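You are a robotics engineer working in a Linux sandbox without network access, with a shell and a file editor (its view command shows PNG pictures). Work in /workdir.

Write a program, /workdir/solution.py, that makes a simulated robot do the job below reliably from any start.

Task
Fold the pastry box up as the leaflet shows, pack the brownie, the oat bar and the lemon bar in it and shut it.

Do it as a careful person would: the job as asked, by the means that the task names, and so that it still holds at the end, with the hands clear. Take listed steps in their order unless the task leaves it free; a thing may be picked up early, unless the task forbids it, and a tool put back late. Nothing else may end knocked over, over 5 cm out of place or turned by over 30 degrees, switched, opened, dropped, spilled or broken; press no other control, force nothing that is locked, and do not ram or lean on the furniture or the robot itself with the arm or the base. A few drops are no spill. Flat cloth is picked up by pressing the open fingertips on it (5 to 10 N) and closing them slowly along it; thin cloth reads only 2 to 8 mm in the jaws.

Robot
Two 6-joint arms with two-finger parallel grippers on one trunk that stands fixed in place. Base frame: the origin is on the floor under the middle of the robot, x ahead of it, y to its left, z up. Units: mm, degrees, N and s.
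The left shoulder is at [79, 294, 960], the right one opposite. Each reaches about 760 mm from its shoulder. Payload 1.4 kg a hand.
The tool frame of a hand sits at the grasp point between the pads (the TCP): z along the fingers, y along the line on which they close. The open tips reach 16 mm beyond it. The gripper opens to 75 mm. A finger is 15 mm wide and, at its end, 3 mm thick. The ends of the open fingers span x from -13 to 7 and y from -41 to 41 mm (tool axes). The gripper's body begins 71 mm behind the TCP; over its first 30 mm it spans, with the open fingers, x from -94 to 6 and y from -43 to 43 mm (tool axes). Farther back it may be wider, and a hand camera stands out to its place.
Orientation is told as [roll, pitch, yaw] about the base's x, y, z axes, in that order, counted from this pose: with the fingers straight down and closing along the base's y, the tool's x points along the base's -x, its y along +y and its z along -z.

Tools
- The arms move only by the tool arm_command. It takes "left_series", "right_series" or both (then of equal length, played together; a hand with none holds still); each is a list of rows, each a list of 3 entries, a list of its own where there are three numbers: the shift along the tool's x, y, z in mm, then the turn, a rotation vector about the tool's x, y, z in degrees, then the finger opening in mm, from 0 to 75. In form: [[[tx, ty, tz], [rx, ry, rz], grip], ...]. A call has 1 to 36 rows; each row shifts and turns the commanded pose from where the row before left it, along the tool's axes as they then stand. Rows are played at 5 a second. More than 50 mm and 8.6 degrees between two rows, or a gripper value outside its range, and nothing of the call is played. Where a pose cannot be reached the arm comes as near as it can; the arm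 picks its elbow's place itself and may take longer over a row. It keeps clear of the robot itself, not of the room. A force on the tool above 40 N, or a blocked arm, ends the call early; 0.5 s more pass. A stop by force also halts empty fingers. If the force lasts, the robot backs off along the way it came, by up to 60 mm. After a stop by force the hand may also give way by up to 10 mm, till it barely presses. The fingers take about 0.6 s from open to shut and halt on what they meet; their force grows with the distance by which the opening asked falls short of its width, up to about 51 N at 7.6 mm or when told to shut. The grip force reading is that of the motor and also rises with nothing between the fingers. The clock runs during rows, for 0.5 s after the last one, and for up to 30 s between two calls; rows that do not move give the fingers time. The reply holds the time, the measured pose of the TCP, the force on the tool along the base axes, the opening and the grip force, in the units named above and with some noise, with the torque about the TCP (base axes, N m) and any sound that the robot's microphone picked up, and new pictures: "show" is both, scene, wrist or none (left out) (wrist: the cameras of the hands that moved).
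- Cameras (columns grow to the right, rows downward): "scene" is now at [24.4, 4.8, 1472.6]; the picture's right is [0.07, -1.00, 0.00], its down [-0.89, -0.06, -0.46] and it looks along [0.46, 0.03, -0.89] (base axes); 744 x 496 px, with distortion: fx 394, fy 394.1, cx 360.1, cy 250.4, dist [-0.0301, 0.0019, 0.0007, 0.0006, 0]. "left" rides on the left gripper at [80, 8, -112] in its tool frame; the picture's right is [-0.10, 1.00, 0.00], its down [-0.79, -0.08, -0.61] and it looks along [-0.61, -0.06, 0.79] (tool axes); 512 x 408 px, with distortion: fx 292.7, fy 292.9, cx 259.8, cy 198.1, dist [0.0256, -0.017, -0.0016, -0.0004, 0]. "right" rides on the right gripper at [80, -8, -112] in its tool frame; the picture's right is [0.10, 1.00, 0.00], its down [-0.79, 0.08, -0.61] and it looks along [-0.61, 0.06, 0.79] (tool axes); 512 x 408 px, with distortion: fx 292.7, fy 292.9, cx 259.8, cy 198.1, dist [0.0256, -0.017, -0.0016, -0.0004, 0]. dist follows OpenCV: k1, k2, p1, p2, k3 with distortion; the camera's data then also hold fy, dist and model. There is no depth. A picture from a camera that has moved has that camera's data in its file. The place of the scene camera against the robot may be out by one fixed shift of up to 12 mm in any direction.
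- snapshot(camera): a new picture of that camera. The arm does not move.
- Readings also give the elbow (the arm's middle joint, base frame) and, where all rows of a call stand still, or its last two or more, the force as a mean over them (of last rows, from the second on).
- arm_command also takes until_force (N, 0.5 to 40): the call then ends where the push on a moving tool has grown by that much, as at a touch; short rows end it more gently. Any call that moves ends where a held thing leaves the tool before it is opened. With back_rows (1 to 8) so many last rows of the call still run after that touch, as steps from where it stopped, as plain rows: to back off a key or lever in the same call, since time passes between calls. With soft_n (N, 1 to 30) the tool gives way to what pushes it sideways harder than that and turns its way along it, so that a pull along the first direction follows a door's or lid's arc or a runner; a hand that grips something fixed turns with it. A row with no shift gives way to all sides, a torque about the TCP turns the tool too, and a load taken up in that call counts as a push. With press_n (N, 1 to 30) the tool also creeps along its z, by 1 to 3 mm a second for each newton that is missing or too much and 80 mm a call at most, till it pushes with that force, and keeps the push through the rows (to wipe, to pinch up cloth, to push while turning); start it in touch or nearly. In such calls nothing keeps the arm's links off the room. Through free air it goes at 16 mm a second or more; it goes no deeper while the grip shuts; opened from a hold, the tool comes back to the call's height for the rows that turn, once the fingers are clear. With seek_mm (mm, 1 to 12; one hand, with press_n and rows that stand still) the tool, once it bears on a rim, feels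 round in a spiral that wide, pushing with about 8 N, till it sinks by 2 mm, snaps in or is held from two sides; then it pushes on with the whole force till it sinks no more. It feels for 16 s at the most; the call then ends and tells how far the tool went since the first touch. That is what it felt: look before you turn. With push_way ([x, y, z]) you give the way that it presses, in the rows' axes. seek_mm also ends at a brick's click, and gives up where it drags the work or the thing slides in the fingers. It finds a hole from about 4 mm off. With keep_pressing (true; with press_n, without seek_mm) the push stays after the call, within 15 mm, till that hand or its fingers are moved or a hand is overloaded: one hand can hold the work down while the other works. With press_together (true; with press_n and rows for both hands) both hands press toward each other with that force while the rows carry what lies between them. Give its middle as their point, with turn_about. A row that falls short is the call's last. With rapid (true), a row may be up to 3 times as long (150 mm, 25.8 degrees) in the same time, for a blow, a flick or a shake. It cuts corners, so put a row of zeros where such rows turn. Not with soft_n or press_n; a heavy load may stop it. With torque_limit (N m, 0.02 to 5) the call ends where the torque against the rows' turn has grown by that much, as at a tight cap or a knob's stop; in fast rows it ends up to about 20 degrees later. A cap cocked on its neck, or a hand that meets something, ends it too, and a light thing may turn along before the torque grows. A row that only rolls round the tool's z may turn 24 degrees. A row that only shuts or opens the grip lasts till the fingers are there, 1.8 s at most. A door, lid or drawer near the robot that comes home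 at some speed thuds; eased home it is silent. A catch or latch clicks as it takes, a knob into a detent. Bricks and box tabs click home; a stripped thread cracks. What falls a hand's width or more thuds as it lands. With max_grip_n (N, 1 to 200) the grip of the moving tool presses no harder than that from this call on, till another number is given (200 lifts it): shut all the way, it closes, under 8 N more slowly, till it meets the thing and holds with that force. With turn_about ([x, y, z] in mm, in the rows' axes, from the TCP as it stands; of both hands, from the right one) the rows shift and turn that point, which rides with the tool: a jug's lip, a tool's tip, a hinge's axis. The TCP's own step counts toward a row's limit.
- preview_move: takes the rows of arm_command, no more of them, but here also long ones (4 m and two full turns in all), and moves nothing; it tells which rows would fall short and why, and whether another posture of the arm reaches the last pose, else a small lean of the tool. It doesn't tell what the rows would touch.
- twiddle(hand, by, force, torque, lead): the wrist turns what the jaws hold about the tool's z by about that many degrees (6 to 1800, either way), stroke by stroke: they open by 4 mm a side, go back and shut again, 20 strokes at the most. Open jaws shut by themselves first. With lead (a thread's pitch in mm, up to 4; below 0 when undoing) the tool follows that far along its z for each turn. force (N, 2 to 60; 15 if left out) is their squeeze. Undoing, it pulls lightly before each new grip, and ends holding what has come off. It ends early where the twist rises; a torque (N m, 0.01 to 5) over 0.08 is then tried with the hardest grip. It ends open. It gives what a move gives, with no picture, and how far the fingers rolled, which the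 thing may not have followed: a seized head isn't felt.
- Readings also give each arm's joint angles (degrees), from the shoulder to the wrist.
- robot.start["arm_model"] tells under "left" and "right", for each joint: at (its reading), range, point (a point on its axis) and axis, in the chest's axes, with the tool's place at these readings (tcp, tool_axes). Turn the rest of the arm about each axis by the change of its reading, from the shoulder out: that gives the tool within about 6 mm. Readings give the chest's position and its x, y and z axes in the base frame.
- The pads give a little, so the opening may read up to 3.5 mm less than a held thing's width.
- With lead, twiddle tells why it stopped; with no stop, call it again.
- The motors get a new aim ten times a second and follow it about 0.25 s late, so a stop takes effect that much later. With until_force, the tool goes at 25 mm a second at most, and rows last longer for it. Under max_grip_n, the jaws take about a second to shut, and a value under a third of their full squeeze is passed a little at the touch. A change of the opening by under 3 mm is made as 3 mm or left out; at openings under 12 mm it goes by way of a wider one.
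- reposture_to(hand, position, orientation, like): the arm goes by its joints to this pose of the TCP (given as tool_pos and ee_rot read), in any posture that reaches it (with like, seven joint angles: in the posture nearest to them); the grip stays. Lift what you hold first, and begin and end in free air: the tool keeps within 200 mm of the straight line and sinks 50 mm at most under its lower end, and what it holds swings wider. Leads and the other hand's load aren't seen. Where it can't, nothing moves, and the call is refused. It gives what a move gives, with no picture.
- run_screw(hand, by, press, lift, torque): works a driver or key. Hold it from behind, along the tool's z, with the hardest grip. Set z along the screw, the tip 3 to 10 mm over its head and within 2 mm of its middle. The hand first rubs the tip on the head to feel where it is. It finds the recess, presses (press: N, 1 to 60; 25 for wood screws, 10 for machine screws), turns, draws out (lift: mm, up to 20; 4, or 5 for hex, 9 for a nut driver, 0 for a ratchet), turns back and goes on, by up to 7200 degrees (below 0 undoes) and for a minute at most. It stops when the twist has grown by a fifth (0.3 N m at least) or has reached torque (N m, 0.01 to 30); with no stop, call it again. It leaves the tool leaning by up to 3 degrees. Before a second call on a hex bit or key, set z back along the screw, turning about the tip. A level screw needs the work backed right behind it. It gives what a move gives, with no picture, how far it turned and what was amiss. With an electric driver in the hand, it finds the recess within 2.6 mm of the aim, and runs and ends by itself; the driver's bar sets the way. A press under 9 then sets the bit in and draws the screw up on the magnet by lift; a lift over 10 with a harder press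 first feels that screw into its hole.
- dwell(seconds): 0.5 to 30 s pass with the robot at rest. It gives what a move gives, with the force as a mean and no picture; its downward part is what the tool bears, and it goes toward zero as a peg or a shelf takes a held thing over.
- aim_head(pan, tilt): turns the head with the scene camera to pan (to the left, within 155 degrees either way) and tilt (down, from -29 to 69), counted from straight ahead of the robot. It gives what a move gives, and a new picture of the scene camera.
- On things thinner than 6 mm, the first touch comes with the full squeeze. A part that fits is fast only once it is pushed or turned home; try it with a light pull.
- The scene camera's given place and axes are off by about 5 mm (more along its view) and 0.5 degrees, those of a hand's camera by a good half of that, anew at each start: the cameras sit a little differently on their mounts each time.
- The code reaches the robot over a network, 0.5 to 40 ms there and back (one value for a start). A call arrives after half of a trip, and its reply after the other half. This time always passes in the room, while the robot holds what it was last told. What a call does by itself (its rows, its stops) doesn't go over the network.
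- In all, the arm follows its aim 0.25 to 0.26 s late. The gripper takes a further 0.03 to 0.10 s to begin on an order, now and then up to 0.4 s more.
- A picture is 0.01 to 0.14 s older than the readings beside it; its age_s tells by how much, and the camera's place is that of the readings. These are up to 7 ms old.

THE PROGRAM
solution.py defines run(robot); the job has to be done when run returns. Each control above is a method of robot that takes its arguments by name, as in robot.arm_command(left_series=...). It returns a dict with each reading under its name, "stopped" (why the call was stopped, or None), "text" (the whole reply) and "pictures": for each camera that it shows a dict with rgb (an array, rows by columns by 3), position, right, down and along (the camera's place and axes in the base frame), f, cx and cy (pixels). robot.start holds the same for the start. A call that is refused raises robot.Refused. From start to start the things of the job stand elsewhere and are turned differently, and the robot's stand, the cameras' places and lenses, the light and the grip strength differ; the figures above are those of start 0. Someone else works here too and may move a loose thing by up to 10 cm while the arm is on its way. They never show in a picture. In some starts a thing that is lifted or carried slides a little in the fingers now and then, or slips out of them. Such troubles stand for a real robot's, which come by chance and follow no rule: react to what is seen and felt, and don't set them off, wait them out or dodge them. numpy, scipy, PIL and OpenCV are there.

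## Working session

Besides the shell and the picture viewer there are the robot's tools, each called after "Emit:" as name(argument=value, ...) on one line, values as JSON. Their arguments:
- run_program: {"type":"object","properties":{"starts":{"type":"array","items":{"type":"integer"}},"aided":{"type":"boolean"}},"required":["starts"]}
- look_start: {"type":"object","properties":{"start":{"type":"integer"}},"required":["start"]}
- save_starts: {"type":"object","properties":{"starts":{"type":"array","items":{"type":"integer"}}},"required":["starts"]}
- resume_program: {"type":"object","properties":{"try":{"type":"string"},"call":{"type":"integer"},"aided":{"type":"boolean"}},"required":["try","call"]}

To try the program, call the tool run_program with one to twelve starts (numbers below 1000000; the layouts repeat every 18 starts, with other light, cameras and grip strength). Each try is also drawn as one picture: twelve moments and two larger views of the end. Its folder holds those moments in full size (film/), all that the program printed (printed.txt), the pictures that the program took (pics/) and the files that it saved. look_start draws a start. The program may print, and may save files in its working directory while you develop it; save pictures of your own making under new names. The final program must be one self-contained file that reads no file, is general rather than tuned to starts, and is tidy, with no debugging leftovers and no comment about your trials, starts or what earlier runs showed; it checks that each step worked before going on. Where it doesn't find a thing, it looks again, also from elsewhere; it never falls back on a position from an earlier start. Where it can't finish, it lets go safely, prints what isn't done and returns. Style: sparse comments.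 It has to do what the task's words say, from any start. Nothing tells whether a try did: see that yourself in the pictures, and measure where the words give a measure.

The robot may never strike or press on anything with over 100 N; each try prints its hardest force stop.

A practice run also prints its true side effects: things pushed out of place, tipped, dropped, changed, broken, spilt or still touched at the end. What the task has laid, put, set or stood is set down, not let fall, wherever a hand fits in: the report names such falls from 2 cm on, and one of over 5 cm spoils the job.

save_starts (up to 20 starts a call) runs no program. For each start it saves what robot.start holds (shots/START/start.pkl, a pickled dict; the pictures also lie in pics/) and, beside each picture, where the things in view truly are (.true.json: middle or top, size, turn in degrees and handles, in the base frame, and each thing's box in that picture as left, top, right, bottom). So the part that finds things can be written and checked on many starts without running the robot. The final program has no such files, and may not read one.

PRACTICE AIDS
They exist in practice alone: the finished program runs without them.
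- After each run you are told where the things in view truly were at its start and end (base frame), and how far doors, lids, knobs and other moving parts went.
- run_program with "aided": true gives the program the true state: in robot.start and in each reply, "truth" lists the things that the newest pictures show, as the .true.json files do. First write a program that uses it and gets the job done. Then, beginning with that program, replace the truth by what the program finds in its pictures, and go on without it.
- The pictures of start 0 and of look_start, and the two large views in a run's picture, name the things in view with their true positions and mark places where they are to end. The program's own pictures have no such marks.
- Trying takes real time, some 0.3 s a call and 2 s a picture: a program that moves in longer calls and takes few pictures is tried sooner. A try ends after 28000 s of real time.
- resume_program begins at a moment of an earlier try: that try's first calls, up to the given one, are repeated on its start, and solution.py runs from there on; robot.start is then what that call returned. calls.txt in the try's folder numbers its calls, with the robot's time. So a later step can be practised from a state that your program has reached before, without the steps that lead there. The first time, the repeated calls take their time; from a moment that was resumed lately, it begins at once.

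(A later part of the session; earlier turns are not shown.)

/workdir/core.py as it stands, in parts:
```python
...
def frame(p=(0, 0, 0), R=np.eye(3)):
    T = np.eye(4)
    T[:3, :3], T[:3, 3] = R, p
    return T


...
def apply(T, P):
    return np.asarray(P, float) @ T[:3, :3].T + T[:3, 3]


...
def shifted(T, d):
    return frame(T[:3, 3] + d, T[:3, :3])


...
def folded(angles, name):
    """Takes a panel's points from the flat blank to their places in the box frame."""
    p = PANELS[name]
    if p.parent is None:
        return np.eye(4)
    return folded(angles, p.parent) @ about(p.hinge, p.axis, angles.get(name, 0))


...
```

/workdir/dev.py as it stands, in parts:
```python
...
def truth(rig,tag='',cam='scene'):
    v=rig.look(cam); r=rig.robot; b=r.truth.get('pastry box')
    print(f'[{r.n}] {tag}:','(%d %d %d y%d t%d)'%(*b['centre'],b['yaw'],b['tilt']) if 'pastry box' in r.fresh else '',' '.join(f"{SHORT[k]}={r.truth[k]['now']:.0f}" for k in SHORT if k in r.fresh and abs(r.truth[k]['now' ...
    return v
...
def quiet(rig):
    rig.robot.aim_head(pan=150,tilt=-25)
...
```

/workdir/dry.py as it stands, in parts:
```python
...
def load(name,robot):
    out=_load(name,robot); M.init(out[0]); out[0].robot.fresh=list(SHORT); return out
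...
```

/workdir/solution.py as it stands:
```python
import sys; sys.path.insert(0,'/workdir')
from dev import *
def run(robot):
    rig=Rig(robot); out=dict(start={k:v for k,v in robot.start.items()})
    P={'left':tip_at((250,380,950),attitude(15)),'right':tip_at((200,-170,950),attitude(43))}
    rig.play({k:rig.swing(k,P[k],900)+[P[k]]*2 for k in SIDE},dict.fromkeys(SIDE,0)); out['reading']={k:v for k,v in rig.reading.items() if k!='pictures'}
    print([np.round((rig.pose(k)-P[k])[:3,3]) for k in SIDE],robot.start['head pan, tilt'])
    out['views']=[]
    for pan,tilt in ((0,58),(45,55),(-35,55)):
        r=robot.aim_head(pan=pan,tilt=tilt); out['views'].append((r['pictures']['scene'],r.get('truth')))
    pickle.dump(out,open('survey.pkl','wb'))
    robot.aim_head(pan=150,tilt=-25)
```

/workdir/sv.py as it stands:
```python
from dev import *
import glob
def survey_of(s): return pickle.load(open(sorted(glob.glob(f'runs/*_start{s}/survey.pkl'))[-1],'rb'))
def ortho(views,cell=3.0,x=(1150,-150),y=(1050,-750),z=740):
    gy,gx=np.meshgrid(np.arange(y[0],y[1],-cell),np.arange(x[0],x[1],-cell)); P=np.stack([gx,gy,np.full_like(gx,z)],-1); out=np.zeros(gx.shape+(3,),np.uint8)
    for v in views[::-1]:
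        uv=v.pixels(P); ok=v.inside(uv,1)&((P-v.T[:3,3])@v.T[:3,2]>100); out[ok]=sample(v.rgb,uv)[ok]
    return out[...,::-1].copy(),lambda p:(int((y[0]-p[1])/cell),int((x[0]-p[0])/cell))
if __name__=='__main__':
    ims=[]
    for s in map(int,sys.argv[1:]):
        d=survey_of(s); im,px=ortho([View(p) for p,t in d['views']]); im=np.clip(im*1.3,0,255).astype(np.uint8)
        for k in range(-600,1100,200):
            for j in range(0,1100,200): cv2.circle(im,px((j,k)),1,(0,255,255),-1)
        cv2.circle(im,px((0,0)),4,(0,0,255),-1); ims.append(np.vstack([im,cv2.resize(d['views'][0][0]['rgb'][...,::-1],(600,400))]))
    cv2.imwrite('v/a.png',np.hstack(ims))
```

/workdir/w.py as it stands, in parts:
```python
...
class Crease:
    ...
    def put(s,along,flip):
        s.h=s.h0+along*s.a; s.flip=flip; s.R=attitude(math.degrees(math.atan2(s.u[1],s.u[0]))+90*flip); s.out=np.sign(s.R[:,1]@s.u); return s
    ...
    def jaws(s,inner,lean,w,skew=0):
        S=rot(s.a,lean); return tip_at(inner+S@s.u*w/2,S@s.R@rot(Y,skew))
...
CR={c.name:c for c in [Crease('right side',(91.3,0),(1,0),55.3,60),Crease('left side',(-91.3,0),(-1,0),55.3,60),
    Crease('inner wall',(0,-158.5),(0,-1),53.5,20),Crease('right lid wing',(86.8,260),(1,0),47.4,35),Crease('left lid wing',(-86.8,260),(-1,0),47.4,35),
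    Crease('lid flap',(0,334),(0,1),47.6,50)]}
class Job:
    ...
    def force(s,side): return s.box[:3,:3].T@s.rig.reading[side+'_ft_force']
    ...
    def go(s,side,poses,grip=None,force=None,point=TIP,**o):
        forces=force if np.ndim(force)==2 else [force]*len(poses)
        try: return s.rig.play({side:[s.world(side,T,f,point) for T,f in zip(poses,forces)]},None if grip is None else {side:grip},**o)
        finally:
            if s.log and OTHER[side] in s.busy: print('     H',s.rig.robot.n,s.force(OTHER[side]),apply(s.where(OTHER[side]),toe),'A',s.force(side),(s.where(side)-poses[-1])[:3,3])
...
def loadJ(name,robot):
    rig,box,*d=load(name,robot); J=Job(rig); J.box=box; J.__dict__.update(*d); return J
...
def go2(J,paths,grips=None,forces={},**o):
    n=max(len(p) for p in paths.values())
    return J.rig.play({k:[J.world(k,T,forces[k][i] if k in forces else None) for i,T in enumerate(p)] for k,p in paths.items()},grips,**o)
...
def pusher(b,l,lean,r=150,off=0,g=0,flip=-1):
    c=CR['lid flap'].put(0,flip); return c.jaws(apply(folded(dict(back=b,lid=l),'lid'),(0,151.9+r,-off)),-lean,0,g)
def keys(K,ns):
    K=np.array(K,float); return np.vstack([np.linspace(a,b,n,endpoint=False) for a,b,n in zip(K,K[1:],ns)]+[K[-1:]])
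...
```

```bash
cd /workdir && for r in 068 069 070 071; do echo "=== $r"; cat runs/${r}_start15/solution.py 2>/dev/null; cat runs/${r}_start15/printed.txt | cut -c1-220 | head -30; done
```

```text
=== 068
import sys; sys.path.insert(0,'/workdir')
from w import *
def run(robot):
    J=loadJ('up',robot); R,L='right','left'
    def rep(t):
        truth(J.rig,t); print('    ',[(k[0],J.opening(k),J.force(k),(J.rig.pose(k)-J.rig.aim[k])[:3,3]) for k in SIDE])
    J.box=J.box@frame((-40,0,0))
    Q=lambda b,l,lean,off=0,r=150: pusher(b,l,lean,r,off,-12)
    J.go(L,[Q(*x) for x in keys([(68,22,58),(88,28,52)],[10])]); J.rig.robot.dwell(seconds=5); rep('hold'); J.go(L,[Q(*x) for x in keys([(88,28,52),(50,12,62)],[10])]); rep('back')
    J.rig.set_grip(R,30); J.rig.move(R,J.rig.aim[R]@frame((0,0,-70)),step=15); J.see('free')
    c=CR['inner wall'].put(0,1); H=c.jaws(vec(0,-92.5,57),-32,0)
    J.fly(R,shifted(H,4*Z),0); J.go(R,[H]*5,force=[-6*Z*k/4 for k in range(5)]); rep('holder'); saveJ('holder',J)
    last=(50,12,62,0,150)
    for k in ((90,30,55,0,140),(90,55,48,0,130),(86,74,42,0,125),(82,84,38,0,120),(84,88,35,0,120),(88,90,35,0,120)):
        J.go(L,[Q(*x) for x in keys([last,k],[10])]); rep(k); last=k
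    J.go(R,[H,shifted(H,3*Z)]); J.rise(R); J.park(R)
    J.go(L,[Q(90,90,35,0,120)]*5,force=[-10*Z*k/4 for k in range(5)]); J.rig.robot.dwell(seconds=3); rep('pressed'); saveJ('pressed',J)
    J.go(L,[Q(90,90,35,d,120) for d in range(0,80,4)]); rep('off'); J.rig.robot.dwell(seconds=10); rep('later')
[528] hold: (360 -56 742 y6 t0) Ls=89 Rs=89 RBe=90 FW=90 WT=86 IW=94 BW=90 lid=24 Lw=84 Rw=84 flap=89
     [('l', 0.0, array([-1.8,  2.5, -0.2]), array([-0.8,  0.2,  0.4])), ('r', 8.7, array([-0. , -1.4,  0.2]), array([-1.1, -2.7, -2.1]))]
[530] back: (360 -56 742 y6 t0) Ls=89 Rs=89 LBe=87 FW=90 WT=86 IW=94 BW=51 lid=11 Lw=84 Rw=84 flap=89
     [('l', 0.0, array([-1. ,  0.6,  1.6]), array([ 1.5, -0.3,  1.1])), ('r', 8.7, array([ 0.7, -0.3,  0.4]), array([-1.2, -2.5, -2.1]))]
[533] free: (360 -55 741 y6 t0) Ls=89 Rs=89 LBe=87 FW=90 WT=85 IW=94 BW=51 lid=11 Lw=84 Rw=84 flap=89
   RESYNC right [-21.2 -12.4  18.7] [ 0.  -0.2  0.4]
[541] holder: (360 -56 741 y6 t0) Ls=89 Rs=89 LBe=85 RBe=85 FW=90 WT=85 IW=94 BW=35 lid=7 Lw=84 flap=89
     [('l', 0.0, array([ 1.2, -0.4,  1.2]), array([ 0.8, -0.7,  0.7])), ('r', 0.0, array([ 2.8, -3.5,  9.4]), array([-0.6,  5.2,  7.7]))]
CHECKPOINT holder call 541
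[543] (90, 30, 55, 0, 140): (360 -56 741 y6 t0) Ls=89 Rs=89 LBe=84 RBe=84 FW=90 WT=85 IW=94 BW=34 lid=7 Lw=84 Rw=84
     [('l', 0.0, array([-1.5,  1.9,  0.4]), array([-2. , -0.3,  0.5])), ('r', 0.0, array([ 1.7, -1.9,  8.6]), array([-0.7,  5.2,  7.7]))]
[545] (90, 55, 48, 0, 130): (360 -56 741 y6 t0) Ls=89 Rs=89 RBe=84 FW=90 WT=85 IW=94 BW=34 lid=7 Lw=84 Rw=84 flap=91
     [('l', 0.0, array([-1.2,  1.4,  0.6]), array([0.3, 1.1, 0.3])), ('r', 0.0, array([ 1.8, -2.1,  9.1]), array([-0.7,  5.2,  7.7]))]
[547] (86, 74, 42, 0, 125): (360 -56 741 y6 t0) Ls=89 Rs=89 LBe=84 RBe=84 FW=90 WT=85 IW=94 BW=34 lid=7 Lw=84 Rw=84
     [('l', 0.0, array([-1.3,  1. ,  1.9]), array([0. , 0.4, 0.9])), ('r', 0.0, array([ 1.8, -1.6,  9.1]), array([-0.7,  5.3,  7.7]))]
[549] (82, 84, 38, 0, 120): (360 -56 741 y6 t0) Ls=89 Rs=89 LBe=84 RBe=84 FW=90 WT=85 IW=94 BW=34 lid=7 Lw=84 Rw=84
     [('l', 0.0, array([-0.4,  2. , -0.2]), array([ 0.7, -0.7,  0.1])), ('r', 0.0, array([ 2.2, -2.1,  8.3]), array([-0.7,  5.3,  7.7]))]
[551] (84, 88, 35, 0, 120): (360 -56 741 y6 t0) Ls=89 Rs=89 LBe=84 RBe=84 FW=90 WT=85 IW=94 BW=34 lid=7 Lw=84 Rw=84
     [('l', 0.0, array([-0.5,  1.5,  0.1]), array([ 0.4, -0.2,  0.8])), ('r', 0.0, array([ 1.9, -2.5,  9.8]), array([-0.7,  5.3,  7.7]))]
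[553] (88, 90, 35, 0, 120): (360 -56 741 y6 t0) Ls=89 Rs=89 LBe=84 RBe=84 FW=90 WT=85 IW=94 BW=34 lid=7 Lw=84 Rw=84
     [('l', 0.0, array([-2. ,  2.3,  0.5]), array([-0.9,  0.3,  0.2])), ('r', 0.0, array([ 1.4, -1.6,  9.8]), array([-0.7,  5.3,  7.7]))]
[559] pressed: (360 -56 741 y6 t0) Ls=89 Rs=89 LBe=84 RBe=84 FW=90 WT=85 IW=94 BW=34 lid=7 Lw=84 Rw=84
     [('l', 0.0, array([ 1.7, -2.7, -2.1]), array([-0.1,  0.4,  1.4])), ('r', 0.0, array([0.4, 0.7, 1.2]), array([-0.2,  1.1,  0.7]))]
CHECKPOINT pressed call 559
[561] off: (360 -56 741 y6 t0) Ls=89 Rs=89 LBe=84 RBe=84 FW=90 WT=85 IW=94 BW=34 lid=7 Lw=84 Rw=84
     [('l', 0.0, array([ 1.3, -0. , -0.8]), array([ 1. ,  0.9, -1.3])), ('r', 0.0, array([1.4, 0.5, 1.3]), array([-0.4,  1.1,  0.6]))]
[563] later: (360 -56 741 y6 t0) Ls=89 Rs=89 LBe=84 RBe=84 FW=90 WT=85 IW=94 BW=34 lid=7 Lw=84 Rw=84
     [('l', 0.0, array([ 1.3, -0. , -0.8]), array([ 1. ,  0.9, -1.3])), ('r', 0.0, array([1.4, 0.5, 1.3]), array([-0.4,  1.1,  0.6]))]
=== 069
import sys; sys.path.insert(0,'/workdir')
from w import *
def run(robot):
    J=loadJ('holder',robot); R,L='right','left'
    def rep(t):
        truth(J.rig,t); print('    ',[(k[0],J.force(k)) for k in SIDE])
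    Q=lambda b,l,lean,off=0,r=150: pusher(b,l,lean,r,off,-12)
    H=CR['inner wall'].put(0,1).jaws(vec(0,-92.5,57),-32,0)
    last=(34,7,72,18,150); T=Q(*last); J.busy.add(R)
    J.rig.play({L:J.rig.swing(L,J.box@T@frame((0,0,-70)),900)},{L:0}); resync(J.rig,L); J.go(L,[T@frame((0,0,-d)) for d in (70,55,40,30,20,10,0,0)]); rep('under')
    for k in ((60,15,68,0,150),(90,30,55,0,140),(90,55,48,0,130),(86,74,42,0,125),(82,84,38,0,120),(84,88,35,0,120),(88,90,35,0,120)):
        J.go(L,[Q(*x) for x in keys([last,k],[10])]); rep(k); last=k
        if k[1]==55: saveJ('ajar',J)
    J.go(R,[H,shifted(H,3*Z)]); J.rise(R); J.park(R)
    J.go(L,[Q(90,90,35,0,120)]*5,force=[-10*Z*k/4 for k in range(5)]); J.rig.robot.dwell(seconds=3); rep('pressed'); saveJ('pressed',J)
    J.go(L,[Q(90,90,35,d,120) for d in range(0,80,4)]); rep('off'); J.rig.robot.dwell(seconds=10); rep('later')
  [542] stopped stopped in row 11 (left hand): the arm was blocked; the commanded pose is now the measured one
  [542] the left forearm leant on something, up to 12 N 
  [542] stops so far 1
Traceback (most recent call last):
  File "solution.py", line 10, in run
    J.rig.play({L:J.rig.swing(L,J.box@T@frame((0,0,-70)),900)},{L:0}); resync(J.rig,L); J.go(L,[T@frame((0,0,-d)) for d in (70,55,40,30,20,10,0,0)]); rep('under')
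    ~~~~~~~~~~^^^^^^^^^^^^^^^^^^^^^^^^^^^^^^^^^^^^^^^^^^^^^^^^^^^^^^^
  File "/workdir/w.py", line 61, in play
    raise Failed(why)
core.Failed: stopped in row 11 (left hand): the arm was blocked; the commanded pose is now the measured one
=== 070
import sys; sys.path.insert(0,'/workdir')
from w import *
def run(robot):
    J=loadJ('holder',robot); R,L='right','left'
    def rep(t):
        truth(J.rig,t); print('    ',[(k[0],J.force(k)) for k in SIDE])
    Q=lambda b,l,lean,off=0,r=150: pusher(b,l,lean,r,off,-12)
    H=CR['inner wall'].put(0,1).jaws(vec(0,-92.5,57),-32,0)
    last=(34,7,66,18,150); T=Q(*last); J.busy.add(R)
    U=J.box@T@frame((0,0,-38)); V=shifted(U,(0,-60,150)); J.rig.move(L,V,grip=0); resync(J.rig,L); J.rig.move(L,shifted(U,60*Z),U,step=20); J.go(L,[T@frame((0,0,-d)) for d in (30,20,10,0,0)]); rep('under')
    for k in ((60,15,68,0,150),(90,30,55,0,140),(90,55,48,0,130),(86,74,42,0,125),(82,84,38,0,120),(84,88,35,0,120),(88,90,35,0,120)):
        J.go(L,[Q(*x) for x in keys([last,k],[10])]); rep(k); last=k
        if k[1]==55: saveJ('ajar',J)
    J.go(R,[H,shifted(H,3*Z)]); J.rise(R); J.park(R)
    J.go(L,[Q(90,90,35,0,120)]*5,force=[-10*Z*k/4 for k in range(5)]); J.rig.robot.dwell(seconds=3); rep('pressed'); saveJ('pressed',J)
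    J.go(L,[Q(90,90,35,d,120) for d in range(0,80,4)]); rep('off'); J.rig.robot.dwell(seconds=10); rep('later')
[545] under: (360 -56 741 y6 t0) Ls=89 Rs=89 RFe=90 RBe=85 FW=90 WT=85 IW=94 BW=35 lid=7 Lw=84 Rw=84 flap=89
     [('l', array([ 0.5,  1.8, -0.3])), ('r', array([ 2.3, -2. ,  9.7]))]
[547] (60, 15, 68, 0, 150): (360 -56 741 y6 t0) Ls=89 Rs=89 RFe=90 RBe=88 FW=90 WT=85 IW=94 BW=63 lid=11 Lw=84 Rw=84 flap=89
     [('l', array([-0.8,  0.5, -0.8])), ('r', array([ 2. , -2.2,  9.3]))]
[549] (90, 30, 55, 0, 140): (360 -56 742 y6 t0) Ls=89 Rs=89 RFe=90 RBe=90 FW=90 WT=85 IW=94 BW=90 lid=29 Lw=84 Rw=84 flap=89
     [('l', array([-2.6,  3. ,  0.8])), ('r', array([ 1.4, -2.1,  9.2]))]
[551] (90, 55, 48, 0, 130): (360 -56 741 y6 t0) Ls=89 Rs=89 RFe=90 RBe=90 FW=90 WT=85 IW=94 BW=90 lid=54 Lw=87 Rw=87 flap=89
     [('l', array([-1.7,  1.5,  1.6])), ('r', array([ 1.9, -1.5,  9.9]))]
CHECKPOINT ajar call 551
[553] (86, 74, 42, 0, 125): (360 -56 741 y6 t0) Ls=89 Rs=89 RFe=90 RBe=90 FW=90 WT=85 IW=94 BW=90 lid=68 Lw=88 Rw=88 flap=89
     [('l', array([-1.2,  1.6,  0.9])), ('r', array([ 1.5, -2.2,  8.5]))]
[555] (82, 84, 38, 0, 120): (360 -56 741 y6 t0) Ls=89 Rs=89 RFe=90 RBe=90 FW=90 WT=85 IW=94 BW=90 lid=70 Lw=88 Rw=88 flap=89
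     [('l', array([-2.3,  8.6, 10.9])), ('r', array([ 1. , -2.5,  9.8]))]
  [556] stopped stopped in row 11 (left hand): the force on the tool passed its limit at 40 N (the readings are from after the stop); the commanded pose is now the measured one
  [556] stops so far 1, the hardest at 40 N
Traceback (most recent call last):
  File "solution.py", line 12, in run
    J.go(L,[Q(*x) for x in keys([last,k],[10])]); rep(k); last=k
    ~~~~^^^^^^^^^^^^^^^^^^^^^^^^^^^^^^^^^^^^^^^^
  File "/workdir/w.py", line 102, in go
    try: return s.rig.play({side:[s.world(side,T,f,point) for T,f in zip(poses,forces)]},None if grip is None else {side:grip},**o)
                ~~~~~~~~~~^^^^^^^^^^^^^^^^^^^^^^^^^^^^^^^^^^^^^^^^^^^^^^^^^^^^^^^^^^^^^^^^^^^^^^^^^^^^^^^^^^^^^^^^^^^^^^^^^^^^^^^^^
  File "/workdir/w.py", line 61, in play
    raise Failed(why)
core.Failed: stopped in row 11 (left hand): the force on the tool passed its limit at 40 N (the readings are from after the stop); the commanded pose is now the measured one
=== 071
import sys; sys.path.insert(0,'/workdir')
from w import *
def run(robot):
    J=loadJ('ajar',robot); R,L='right','left'
    if robot.start['time']>0: adopt(J,robot,556)
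    def rep(t):
        truth(J.rig,t); print('    ',[(k[0],J.force(k)) for k in SIDE])
    Q=lambda b,l,lean,off=0,r=150: pusher(b,l,lean,r,off,-12)
    rep('now'); J.rig.move(L,J.box@Q(90,77,36,0,120),step=3)
    J.rig.move(R,shifted(J.rig.aim[R],J.box[:3,:3]@vec(0,-12,3)),step=3); J.park(R); rep('free')
    J.go(L,[Q(90,l,35,0,120) for l in np.linspace(77,90,14)]); rep('down')
    J.go(L,[Q(90,90,35,0,120)]*5,force=[-10*Z*k/4 for k in range(5)]); J.rig.robot.dwell(seconds=3); rep('pressed'); saveJ('pressed',J)
    J.go(L,[Q(90,90,35,d,120) for d in range(0,80,4)]); rep('off'); J.rig.robot.dwell(seconds=10); rep('later')
[557] now: (360 -57 741 y6 t0) Ls=89 Rs=89 RFe=90 RBe=90 FW=90 WT=85 IW=94 BW=90 lid=77 Lw=88 Rw=88 flap=96
     [('l', array([ 1.6, -1.4,  0.4])), ('r', array([-0.9,  0.5,  0.2]))]
  [558] stops so far 1, the hardest at 40 N
  [559] stops so far 1, the hardest at 40 N
  [560] stops so far 1, the hardest at 40 N
  [561] stops so far 1, the hardest at 40 N
[562] free: (360 -57 741 y6 t0) Ls=89 Rs=89 RFe=90 RBe=90 FW=90 WT=85 IW=94 BW=90 lid=77 Lw=88 Rw=88 flap=96
     [('l', array([0.5, 1.9, 1.4])), ('r', array([1.8, 0.1, 1.2]))]
  [563] stops so far 1, the hardest at 40 N
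[564] down: (360 -57 741 y6 t0) Ls=89 Rs=89 RFe=90 RBe=90 FW=90 WT=85 IW=94 BW=90 lid=90 Lw=88 Rw=88 flap=90
     [('l', array([-0.9,  0.2,  1.7])), ('r', array([0.2, 0.5, 0. ]))]
  [565] stops so far 1, the hardest at 40 N
  [566] stops so far 1, the hardest at 40 N
[567] pressed: (359 -56 741 y6 t0) Ls=90 Rs=90 RFe=90 RBe=90 FW=90 WT=85 IW=94 BW=90 lid=92 Lw=88 Rw=88 flap=90
     [('l', array([ 0.6,  2. , 10.4])), ('r', array([0.8, 0.3, 0.8]))]
CHECKPOINT pressed call 567
  [568] stops so far 1, the hardest at 40 N
[569] off: (359 -56 742 y6 t0) Ls=90 Rs=90 RFe=90 LBe=89 FW=90 WT=85 IW=94 BW=87 lid=89 Lw=88 Rw=88 flap=90
     [('l', array([ 2.7, -2.5, -1.1])), ('r', array([0.2, 0.3, 0.2]))]
  [570] stops so far 1, the hardest at 40 N
[571] later: (359 -56 742 y6 t0) Ls=90 Rs=90 RFe=90 LBe=89 FW=90 WT=85 IW=94 BW=87 lid=89 Lw=88 Rw=88 flap=90
     [('l', array([ 2.7, -2.5, -1.1])), ('r', array([0.2, 0.3, 0.2]))]
```

View /workdir/start0/pics/000_scene.png

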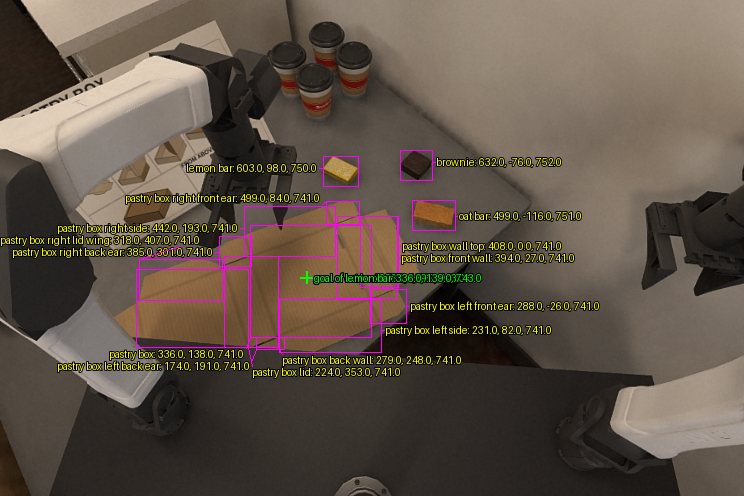

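View /workdir/v/o0.png

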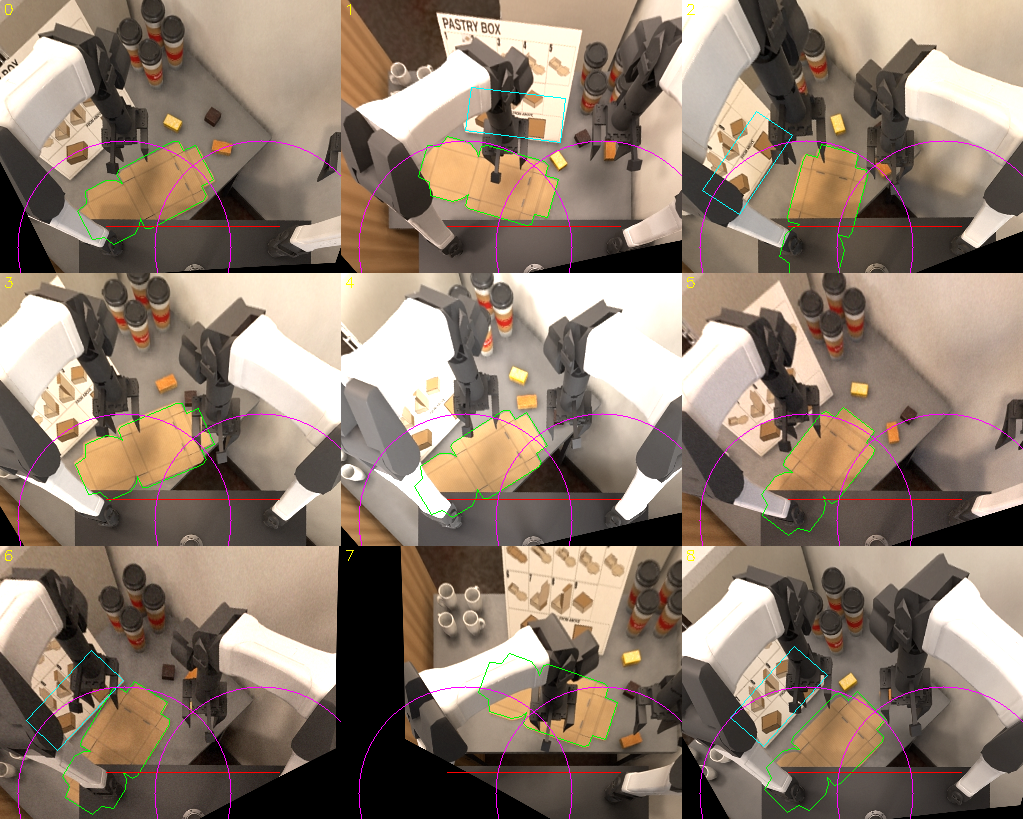

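```bash
cd /workdir && python3 sv.py 19 20 24 && cat shots/2/pics/000_scene.true.json | head -c 1800; ls shots/2 shots/2/pics; python3 -c "
import pickle
s=pickle.load(open('shots/2/start.pkl','rb')); print([k for k in s]); print({k:(v if k!='rgb' else v.shape) for k,v in s['pictures']['scene'].items()}); print(s['text'][:1500])"
```

```text
{"time_s": 0.0, "things": [{"name": "pastry box", "centre": [286.0, 210.0, 741.0], "size": [183.0, 193.0, 3.0], "yaw": 75.0, "tilt": 0, "foot_top_z": [740.0, 743.0], "box": [277, 219, 387, 313]}, {"name": "brownie", "centre": [563.0, -30.0, 752.0], "size": [55.0, 55.0, 24.0], "yaw": 125.0, "tilt": 0, "foot_top_z": [740.0, 764.0], "box": [448, 195, 462, 202]}, {"name": "pastry box inside", "top": [285.0, 210.0, 743.0], "size": [156.0, 156.0], "yaw": 75.0}, {"name": "oat bar", "centre": [406.0, -30.0, 751.0], "size": [85.0, 45.0, 22.0], "yaw": 30.0, "tilt": 0, "foot_top_z": [740.0, 762.0], "box": [432, 241, 457, 275]}, {"name": "lemon bar", "centre": [585.0, 156.0, 750.0], "size": [70.0, 45.0, 21.0], "yaw": 17.0, "tilt": 0, "foot_top_z": [740.0, 761.0], "box": [386, 167, 404, 192]}, {"name": "pastry box left side", "centre": [256.0, 94.0, 741.0], "moves": "turns", "axis": [-0.97, 0.25, 0.0], "pivot": [263.0, 121.0, 741.0], "now": 0.0, "shut_open": [90.0, 0.0], "box": [342, 259, 404, 323]}, {"name": "pastry box left front ear", "centre": [375.0, 64.0, 741.0], "handles": [[400.0, 69.0, 741.0]], "moves": "turns", "axis": [-0.25, -0.97, 0.0], "pivot": [346.0, 70.0, 741.0], "now": -0.0, "shut_open": [90.0, 0.0], "box": [387, 242, 413, 271]}, {"name": "pastry box front wall", "centre": [407.0, 179.0, 741.0], "moves": "turns", "axis": [-0.25, -0.97, 0.0], "pivot": [380.0, 186.0, 741.0], "now": -0.0, "shut_open": [90.0, 0.0], "box": [328, 205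, 399, 257]}, {"name": "pastry box back wall", "centre": [166.0, 241.0, 741.0], "moves": "turns", "axis": [0.25, 0.97, 0.0], "pivot": [193.0, 234.0, 741.0], "now": -0.0, "shut_open": [90.0, 0.0], "box": [269, 275, 309, 300]}, {"name": "pastry box right side", "centre": [316.0, 325.0, 741.0], "moves": "turns", "axis": [0.97, -0.25, 0.0], "pivoshots/2:
pics
start.pkl

shots/2/pics:
000_left.json
000_left.png
000_left.true.json
000_right.json
000_right.png
000_right.true.json
000_scene.json
000_scene.png
000_scene.true.json
['stopped', 'text', 'time', 'left_tool_pos', 'left_ee_rot', 'left_ft_force', 'left_ft_torque', 'left_opening', 'left_gripper_force', 'left_joint angles', 'left_elbow', 'right_tool_pos', 'right_ee_rot', 'right_ft_force', 'right_ft_torque', 'right_opening', 'right_gripper_force', 'right_joint angles', 'right_elbow', 'chest position', 'chest axes', 'head pan, tilt', 'pictures', 'arm_model']
{'position': array([  18.3,   26.6, 1471.8]), 'right': array([ 0.383 , -0.9237,  0.    ]), 'down': array([-0.8262, -0.3426, -0.4473]), 'along': array([ 0.4132,  0.1713, -0.8944]), 'f': 326.6, 'cx': 360.1, 'cy': 250.4, 'fy': 326.7, 'dist': array([-0.0301,  0.0019,  0.0007,  0.0006,  0.    ]), 'model': 'radial', 'age_s': 0.05, 'rgb': (496, 744, 3)}
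time: 0.0
left_tool_pos: [281.9, 178.8, 1023.1]
left_ee_rot: [-0.5, 0.0, -0.1]
left_ft_force: [0.3, 0.3, -0.3]
left_ft_torque: [0.02, 0.0, 0.0]
left_opening: 75.1
left_gripper_force: 0.1
left_joint angles: [24.3, 4.9, 0.0, 89.7, 85.3, 89.6, 24.2]
left_elbow: [99.0, 283.1, 1223.0]
right_tool_pos: [271.0, -31.5, 951.9]
right_ee_rot: [0.3, 0.1, 0.2]
right_ft_force: [-0.3, -0.4, -0.3]
right_ft_torque: [-0.04, 0.01, -0.03]
right_opening: 75.1
right_gripper_force: 0.0
right_joint angles: [46.4, 21.8, 0.0, 85.0, 73.1, 89.8, 46.2]
right_elbow: [141.1, -215.0, 1205.1]
chest position: [-0.1, -0.1, 960.0]
chest axes: [[1.0, 0.0, 0.0], [0.0, 1.0, 0.0], [0.0, 0.0, 1.0]]
head pan, tilt: [22.5, 63.4]
```

View /workdir/v/a.png

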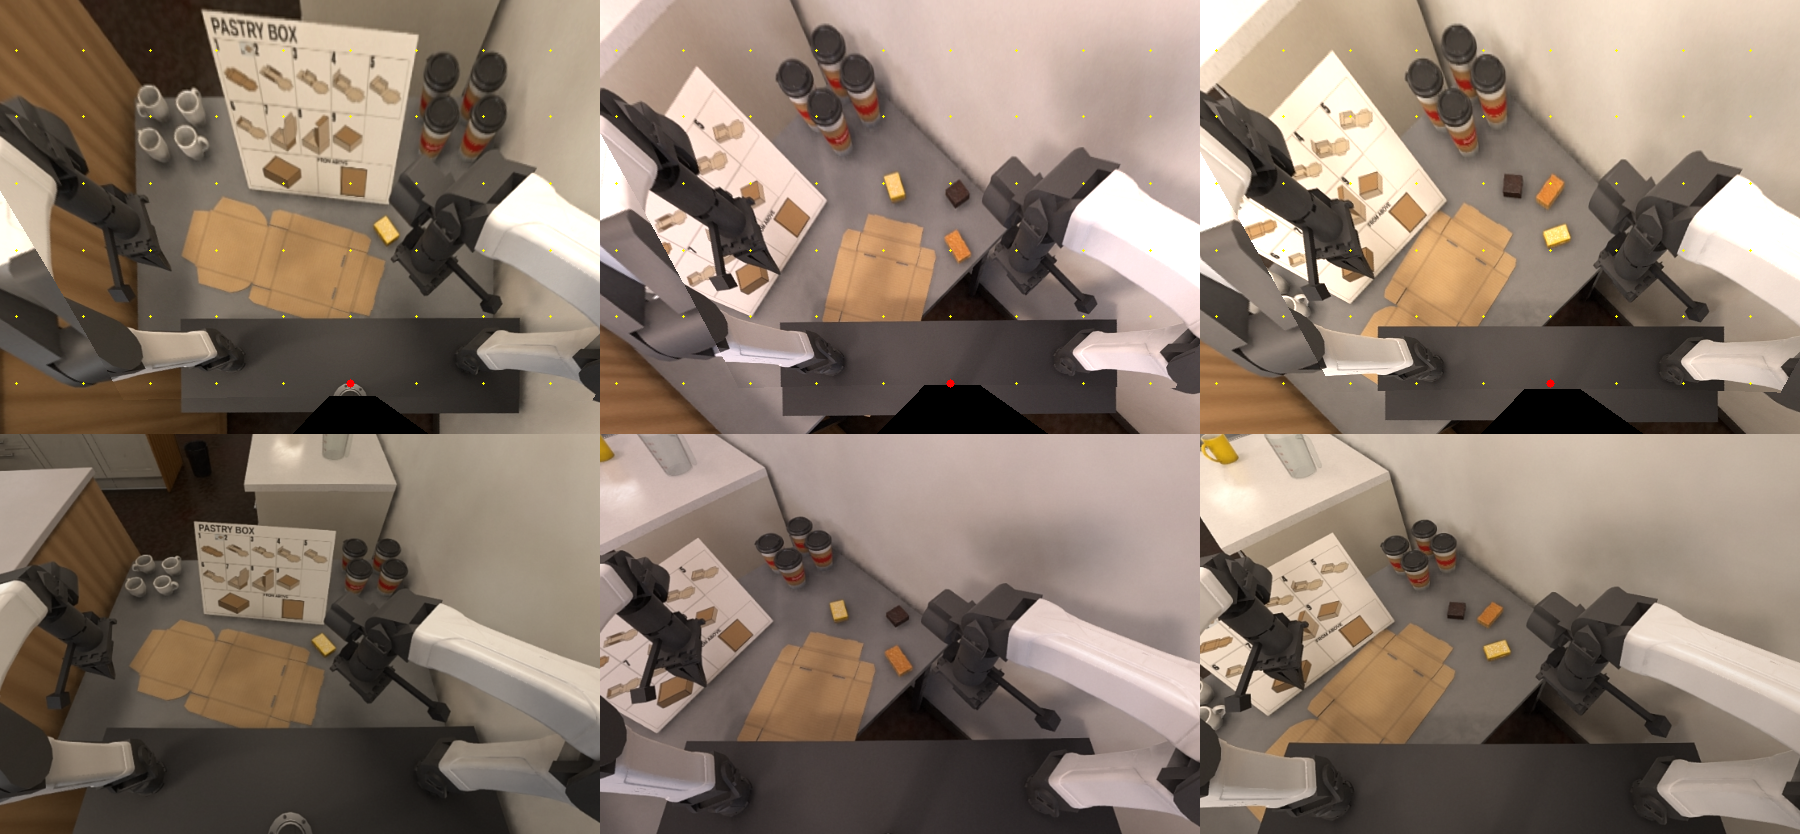

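View /workdir/v/o1.png

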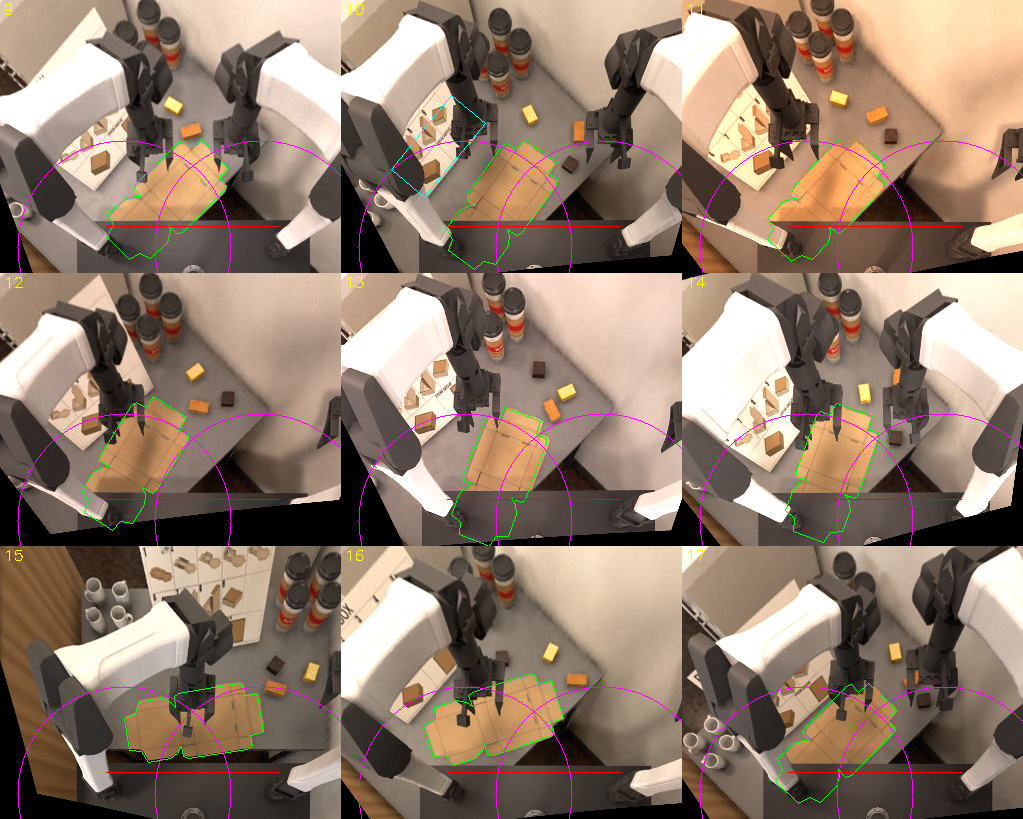

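```bash
cd /workdir && cat > solution.py <<'E'
import sys; sys.path.insert(0,'/workdir')
from w import *
def run(robot):
    J=loadJ('ajar',robot); R,L='right','left'
    def rep(t):
        truth(J.rig,t); print('    ',[(k[0],J.force(k)) for k in SIDE])
    Q=lambda l,lean=45,off=0,r=130: pusher(90,l,lean,r,off,-12)
    c=CR['inner wall'].put(0,1); H=c.jaws(vec(0,-92.5,57),-32,0)
    F=lambda l,a: c.jaws(apply(folded(dict(back=90,lid=l,flap=a),'flap'),(0,334+28,-1.5)),-45,0)
    J.go(R,[H,shifted(H,3*Z),shifted(H,vec(0,-15,8)),F(55,60),F(55,60)]); rep('let go')
    path=keys([(55,60),(64,70),(65,89),(70,105),(78,105)],[6,5,6,8]); last=0
    for n in (12,18,len(path)):
        go2(J,{L:[Q(l) for l,a in path[last:n]],R:[F(l,a) for l,a in path[last:n]]}); last=n; rep(path[n-1])
    T=F(78,105); J.go(R,[T@frame((0,0,-d)) for d in (4,8,15,30,50)]); rep('out')
    J.go(L,[Q(l,np.interp(l,(78,90),(45,35))) for l in np.linspace(78,90,14)]); rep('down')
    J.go(L,[Q(90,35)]*5,force=[-10*Z*k/4 for k in range(5)]); J.rig.robot.dwell(seconds=3); rep('pressed')
    J.go(L,[Q(90,35,d) for d in range(0,80,4)]); rep('off'); J.rig.robot.dwell(seconds=30); J.rig.robot.dwell(seconds=30); rep('later')
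    quiet(J.rig)
E
```

```text
(no output)
```

Emit:
resume_program(try="070_start15", call=551, aided=true)

```text
start 15: the program ran to its end; ended at 1103 s after 21 calls; force stops 0; side effects: none; picture: runs/073_start15/film.png
truly, at the start (base frame, mm): pastry box middle [379.0, -87.0, 741.0], turned 9.0 degrees; brownie middle [605.0, -350.0, 752.0], turned 143.0 degrees; pastry box inside top [378.0, -85.0, 743.0], turned 9.0 degrees; oat bar middle [507.0, -350.0, 751.0], turned 73.0 degrees; lemon bar middle [574.0, -503.0, 750.0], turned -17.0 degrees; pastry box left back ear middle [242.0, 17.0, 741.0], turned to 0.0 degrees (shut 90.0, open 0.0); pastry box back wall middle [360.0, 36.0, 741.0], turned to -0.0 degrees (shut 90.0, open 0.0); pastry box left side middle [261.0, -104.0, 741.0], turned to -0.0 degrees (shut 90.0, open 0.0); pastry box left lid wing middle [234.0, 141.0, 741.0], turned to 0.0 degrees (shut 90.0, open 0.0); pastry box lid middle [342.0, 154.0, 741.0], turned to 0.0 degrees (shut 90.0, open 0.0); pastry box right back ear middle [478.0, 53.0, 741.0], turned to 0.0 degrees (shut 90.0, open 0.0); pastry box inner wall middle [406.0, -270.0, 741.0], turned to -0.0 degrees (shut 90.0, open 0.0); pastry box left front ear middle [279.0, -226.0, 741.0], turned to -0.0 degrees (shut 90.0, open 0.0); pastry box right side middle [496.0, -69.0, 741.0], turned to 0.0 degrees (shut 90.0, open 0.0); pastry box wall top middle [402.0, -240.0, 741.0], turned to -0.0 degrees (shut 90.0, open 0.0); pastry box front wall middle [397.0, -209.0, 741.0], turned to -0.0 degrees (shut 90.0, open 0.0)
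truly, at the end (base frame, mm): pastry box middle [359.0, -52.0, 742.0], turned 6.0 degrees; pastry box inside top [359.0, -50.0, 743.0], turned 6.0 degrees; pastry box wall top middle [369.0, -145.0, 797.0], turned to 84.9 degrees (shut 90.0, open 0.0); pastry box front wall middle [369.0, -148.0, 769.0], turned to 89.5 degrees (shut 90.0, open 0.0); pastry box inner wall middle [369.0, -141.0, 770.0], turned to 94.3 degrees (shut 90.0, open 0.0); pastry box lid flap middle [368.0, -137.0, 767.0], turned to 90.2 degrees (shut 90.0, open 0.0); pastry box lid middle [358.0, -47.0, 793.0], turned to 91.7 degrees (shut 90.0, open 0.0); pastry box right front ear middle [431.0, -138.0, 769.0], turned to 89.6 degrees (shut 90.0, open 0.0); pastry box right lid wing middle [446.0, -40.0, 771.0], turned to 88.1 degrees (shut 90.0, open 0.0); pastry box left lid wing middle [271.0, -59.0, 771.0], turned to 88.1 degrees (shut 90.0, open 0.0); pastry box right side middle [450.0, -42.0, 769.0], turned to 89.5 degrees (shut 90.0, open 0.0); pastry box left side middle [268.0, -62.0, 769.0], turned to 89.5 degrees (shut 90.0, open 0.0); pastry box back wall middle [348.0, 44.0, 769.0], turned to 90.4 degrees (shut 90.0, open 0.0); pastry box right back ear middle [411.0, 48.0, 769.0], turned to 89.9 degrees (shut 90.0, open 0.0); pastry box left back ear middle [287.0, 34.0, 769.0], turned to 89.9 degrees (shut 90.0, open 0.0); box leaflet middle [770.0, -58.0, 873.0], turned -79.0 degrees
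truly, parts that move: pastry box left back ear turns from 90 (shut) to 0 (open) degrees: 0 at the start, 0 to 89.9 on the way, 89.9 at the end; pastry box back wall turns from 90 (shut) to 0 (open) degrees: -0 at the start, -0 to 90.4 on the way, 90.4 at the end; pastry box left side turns from 90 (shut) to 0 (open) degrees: -0 at the start, -0 to 89.5 on the way, 89.5 at the end; pastry box left lid wing turns from 90 (shut) to 0 (open) degrees: 0 at the start, 0 to 88.1 on the way, 88.1 at the end; pastry box lid turns from 90 (shut) to 0 (open) degrees: 0 at the start, 0 to 91.7 on the way, 91.7 at the end; pastry box right back ear turns from 90 (shut) to 0 (open) degrees: 0 at the start, 0 to 90 on the way, 89.9 at the end; pastry box inner wall turns from 90 (shut) to 0 (open) degrees: -0 at the start, -0 to 94.3 on the way, 94.3 at the end; pastry box left front ear turns from 90 (shut) to 0 (open) degrees: -0 at the start, -0 to -0 on the way, -0 at the end
[553] let go: (360 -56 741 y6 t0) Ls=89 Rs=89 RFe=90 FW=90 WT=85 IW=94 BW=90 lid=54 Lw=87 Rw=87 flap=89
     [('l', array([-0.8,  1.3,  0.8])), ('r', array([-0. , -0.4, -0.8]))]
[555] [65. 89.]: (360 -57 741 y6 t0) Ls=89 Rs=89 RFe=90 RBe=90 FW=90 WT=85 IW=94 BW=90 lid=64 Lw=88 Rw=88 flap=90
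     [('l', array([-1.2,  0.6, -0.2])), ('r', array([-0.4, -0.7,  1.1]))]
[557] [ 70. 105.]: (360 -54 741 y6 t0) Ls=89 Rs=89 RFe=90 RBe=90 FW=90 WT=85 IW=94 BW=90 lid=69 Lw=88 Rw=88 flap=101
     [('l', array([-1.3,  3.2,  1.8])), ('r', array([-0.1, -1. ,  0.8]))]
[559] [ 78. 105.]: (360 -52 741 y6 t0) Ls=89 Rs=89 RFe=90 RBe=90 FW=90 WT=85 IW=94 BW=90 lid=78 Lw=88 Rw=88 flap=104
     [('l', array([0.8, 1.1, 1.7])), ('r', array([ 2.1, -0.6, -0.5]))]
[561] out: (360 -53 742 y6 t0) Ls=89 Rs=89 RFe=90 FW=90 WT=85 IW=94 BW=90 lid=78 Lw=88 Rw=88 flap=97
     [('l', array([-0.8,  0.9,  1.7])), ('r', array([-2. ,  1.6,  1. ]))]
[563] down: (360 -54 741 y6 t0) Ls=89 Rs=89 RFe=90 FW=90 WT=85 IW=94 BW=90 lid=89 Lw=88 Rw=88 flap=91
     [('l', array([-1. ,  2.2,  1. ])), ('r', array([ 1.1, -0.7, -0.6]))]
[566] pressed: (359 -52 741 y6 t0) Ls=90 Rs=90 RFe=90 FW=90 WT=85 IW=94 BW=90 lid=92 Lw=88 Rw=88 flap=90
     [('l', array([ 1.1, -0.6,  9.2])), ('r', array([0.6, 0.4, 0. ]))]
[568] off: (359 -52 742 y6 t0) Ls=90 Rs=90 RFe=90 FW=90 WT=85 IW=94 BW=90 lid=92 Lw=88 Rw=88 flap=90
     [('l', array([ 0.5, -0.4, -0.7])), ('r', array([ 0.5,  0. , -1. ]))]
[571] later: (359 -52 742 y6 t0) Ls=90 Rs=90 RFe=90 FW=90 WT=85 IW=94 BW=90 lid=92 Lw=88 Rw=88 flap=90
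     [('l', array([ 0.5, -0.4, -0.7])), ('r', array([ 0.5,  0. , -1. ]))]
```

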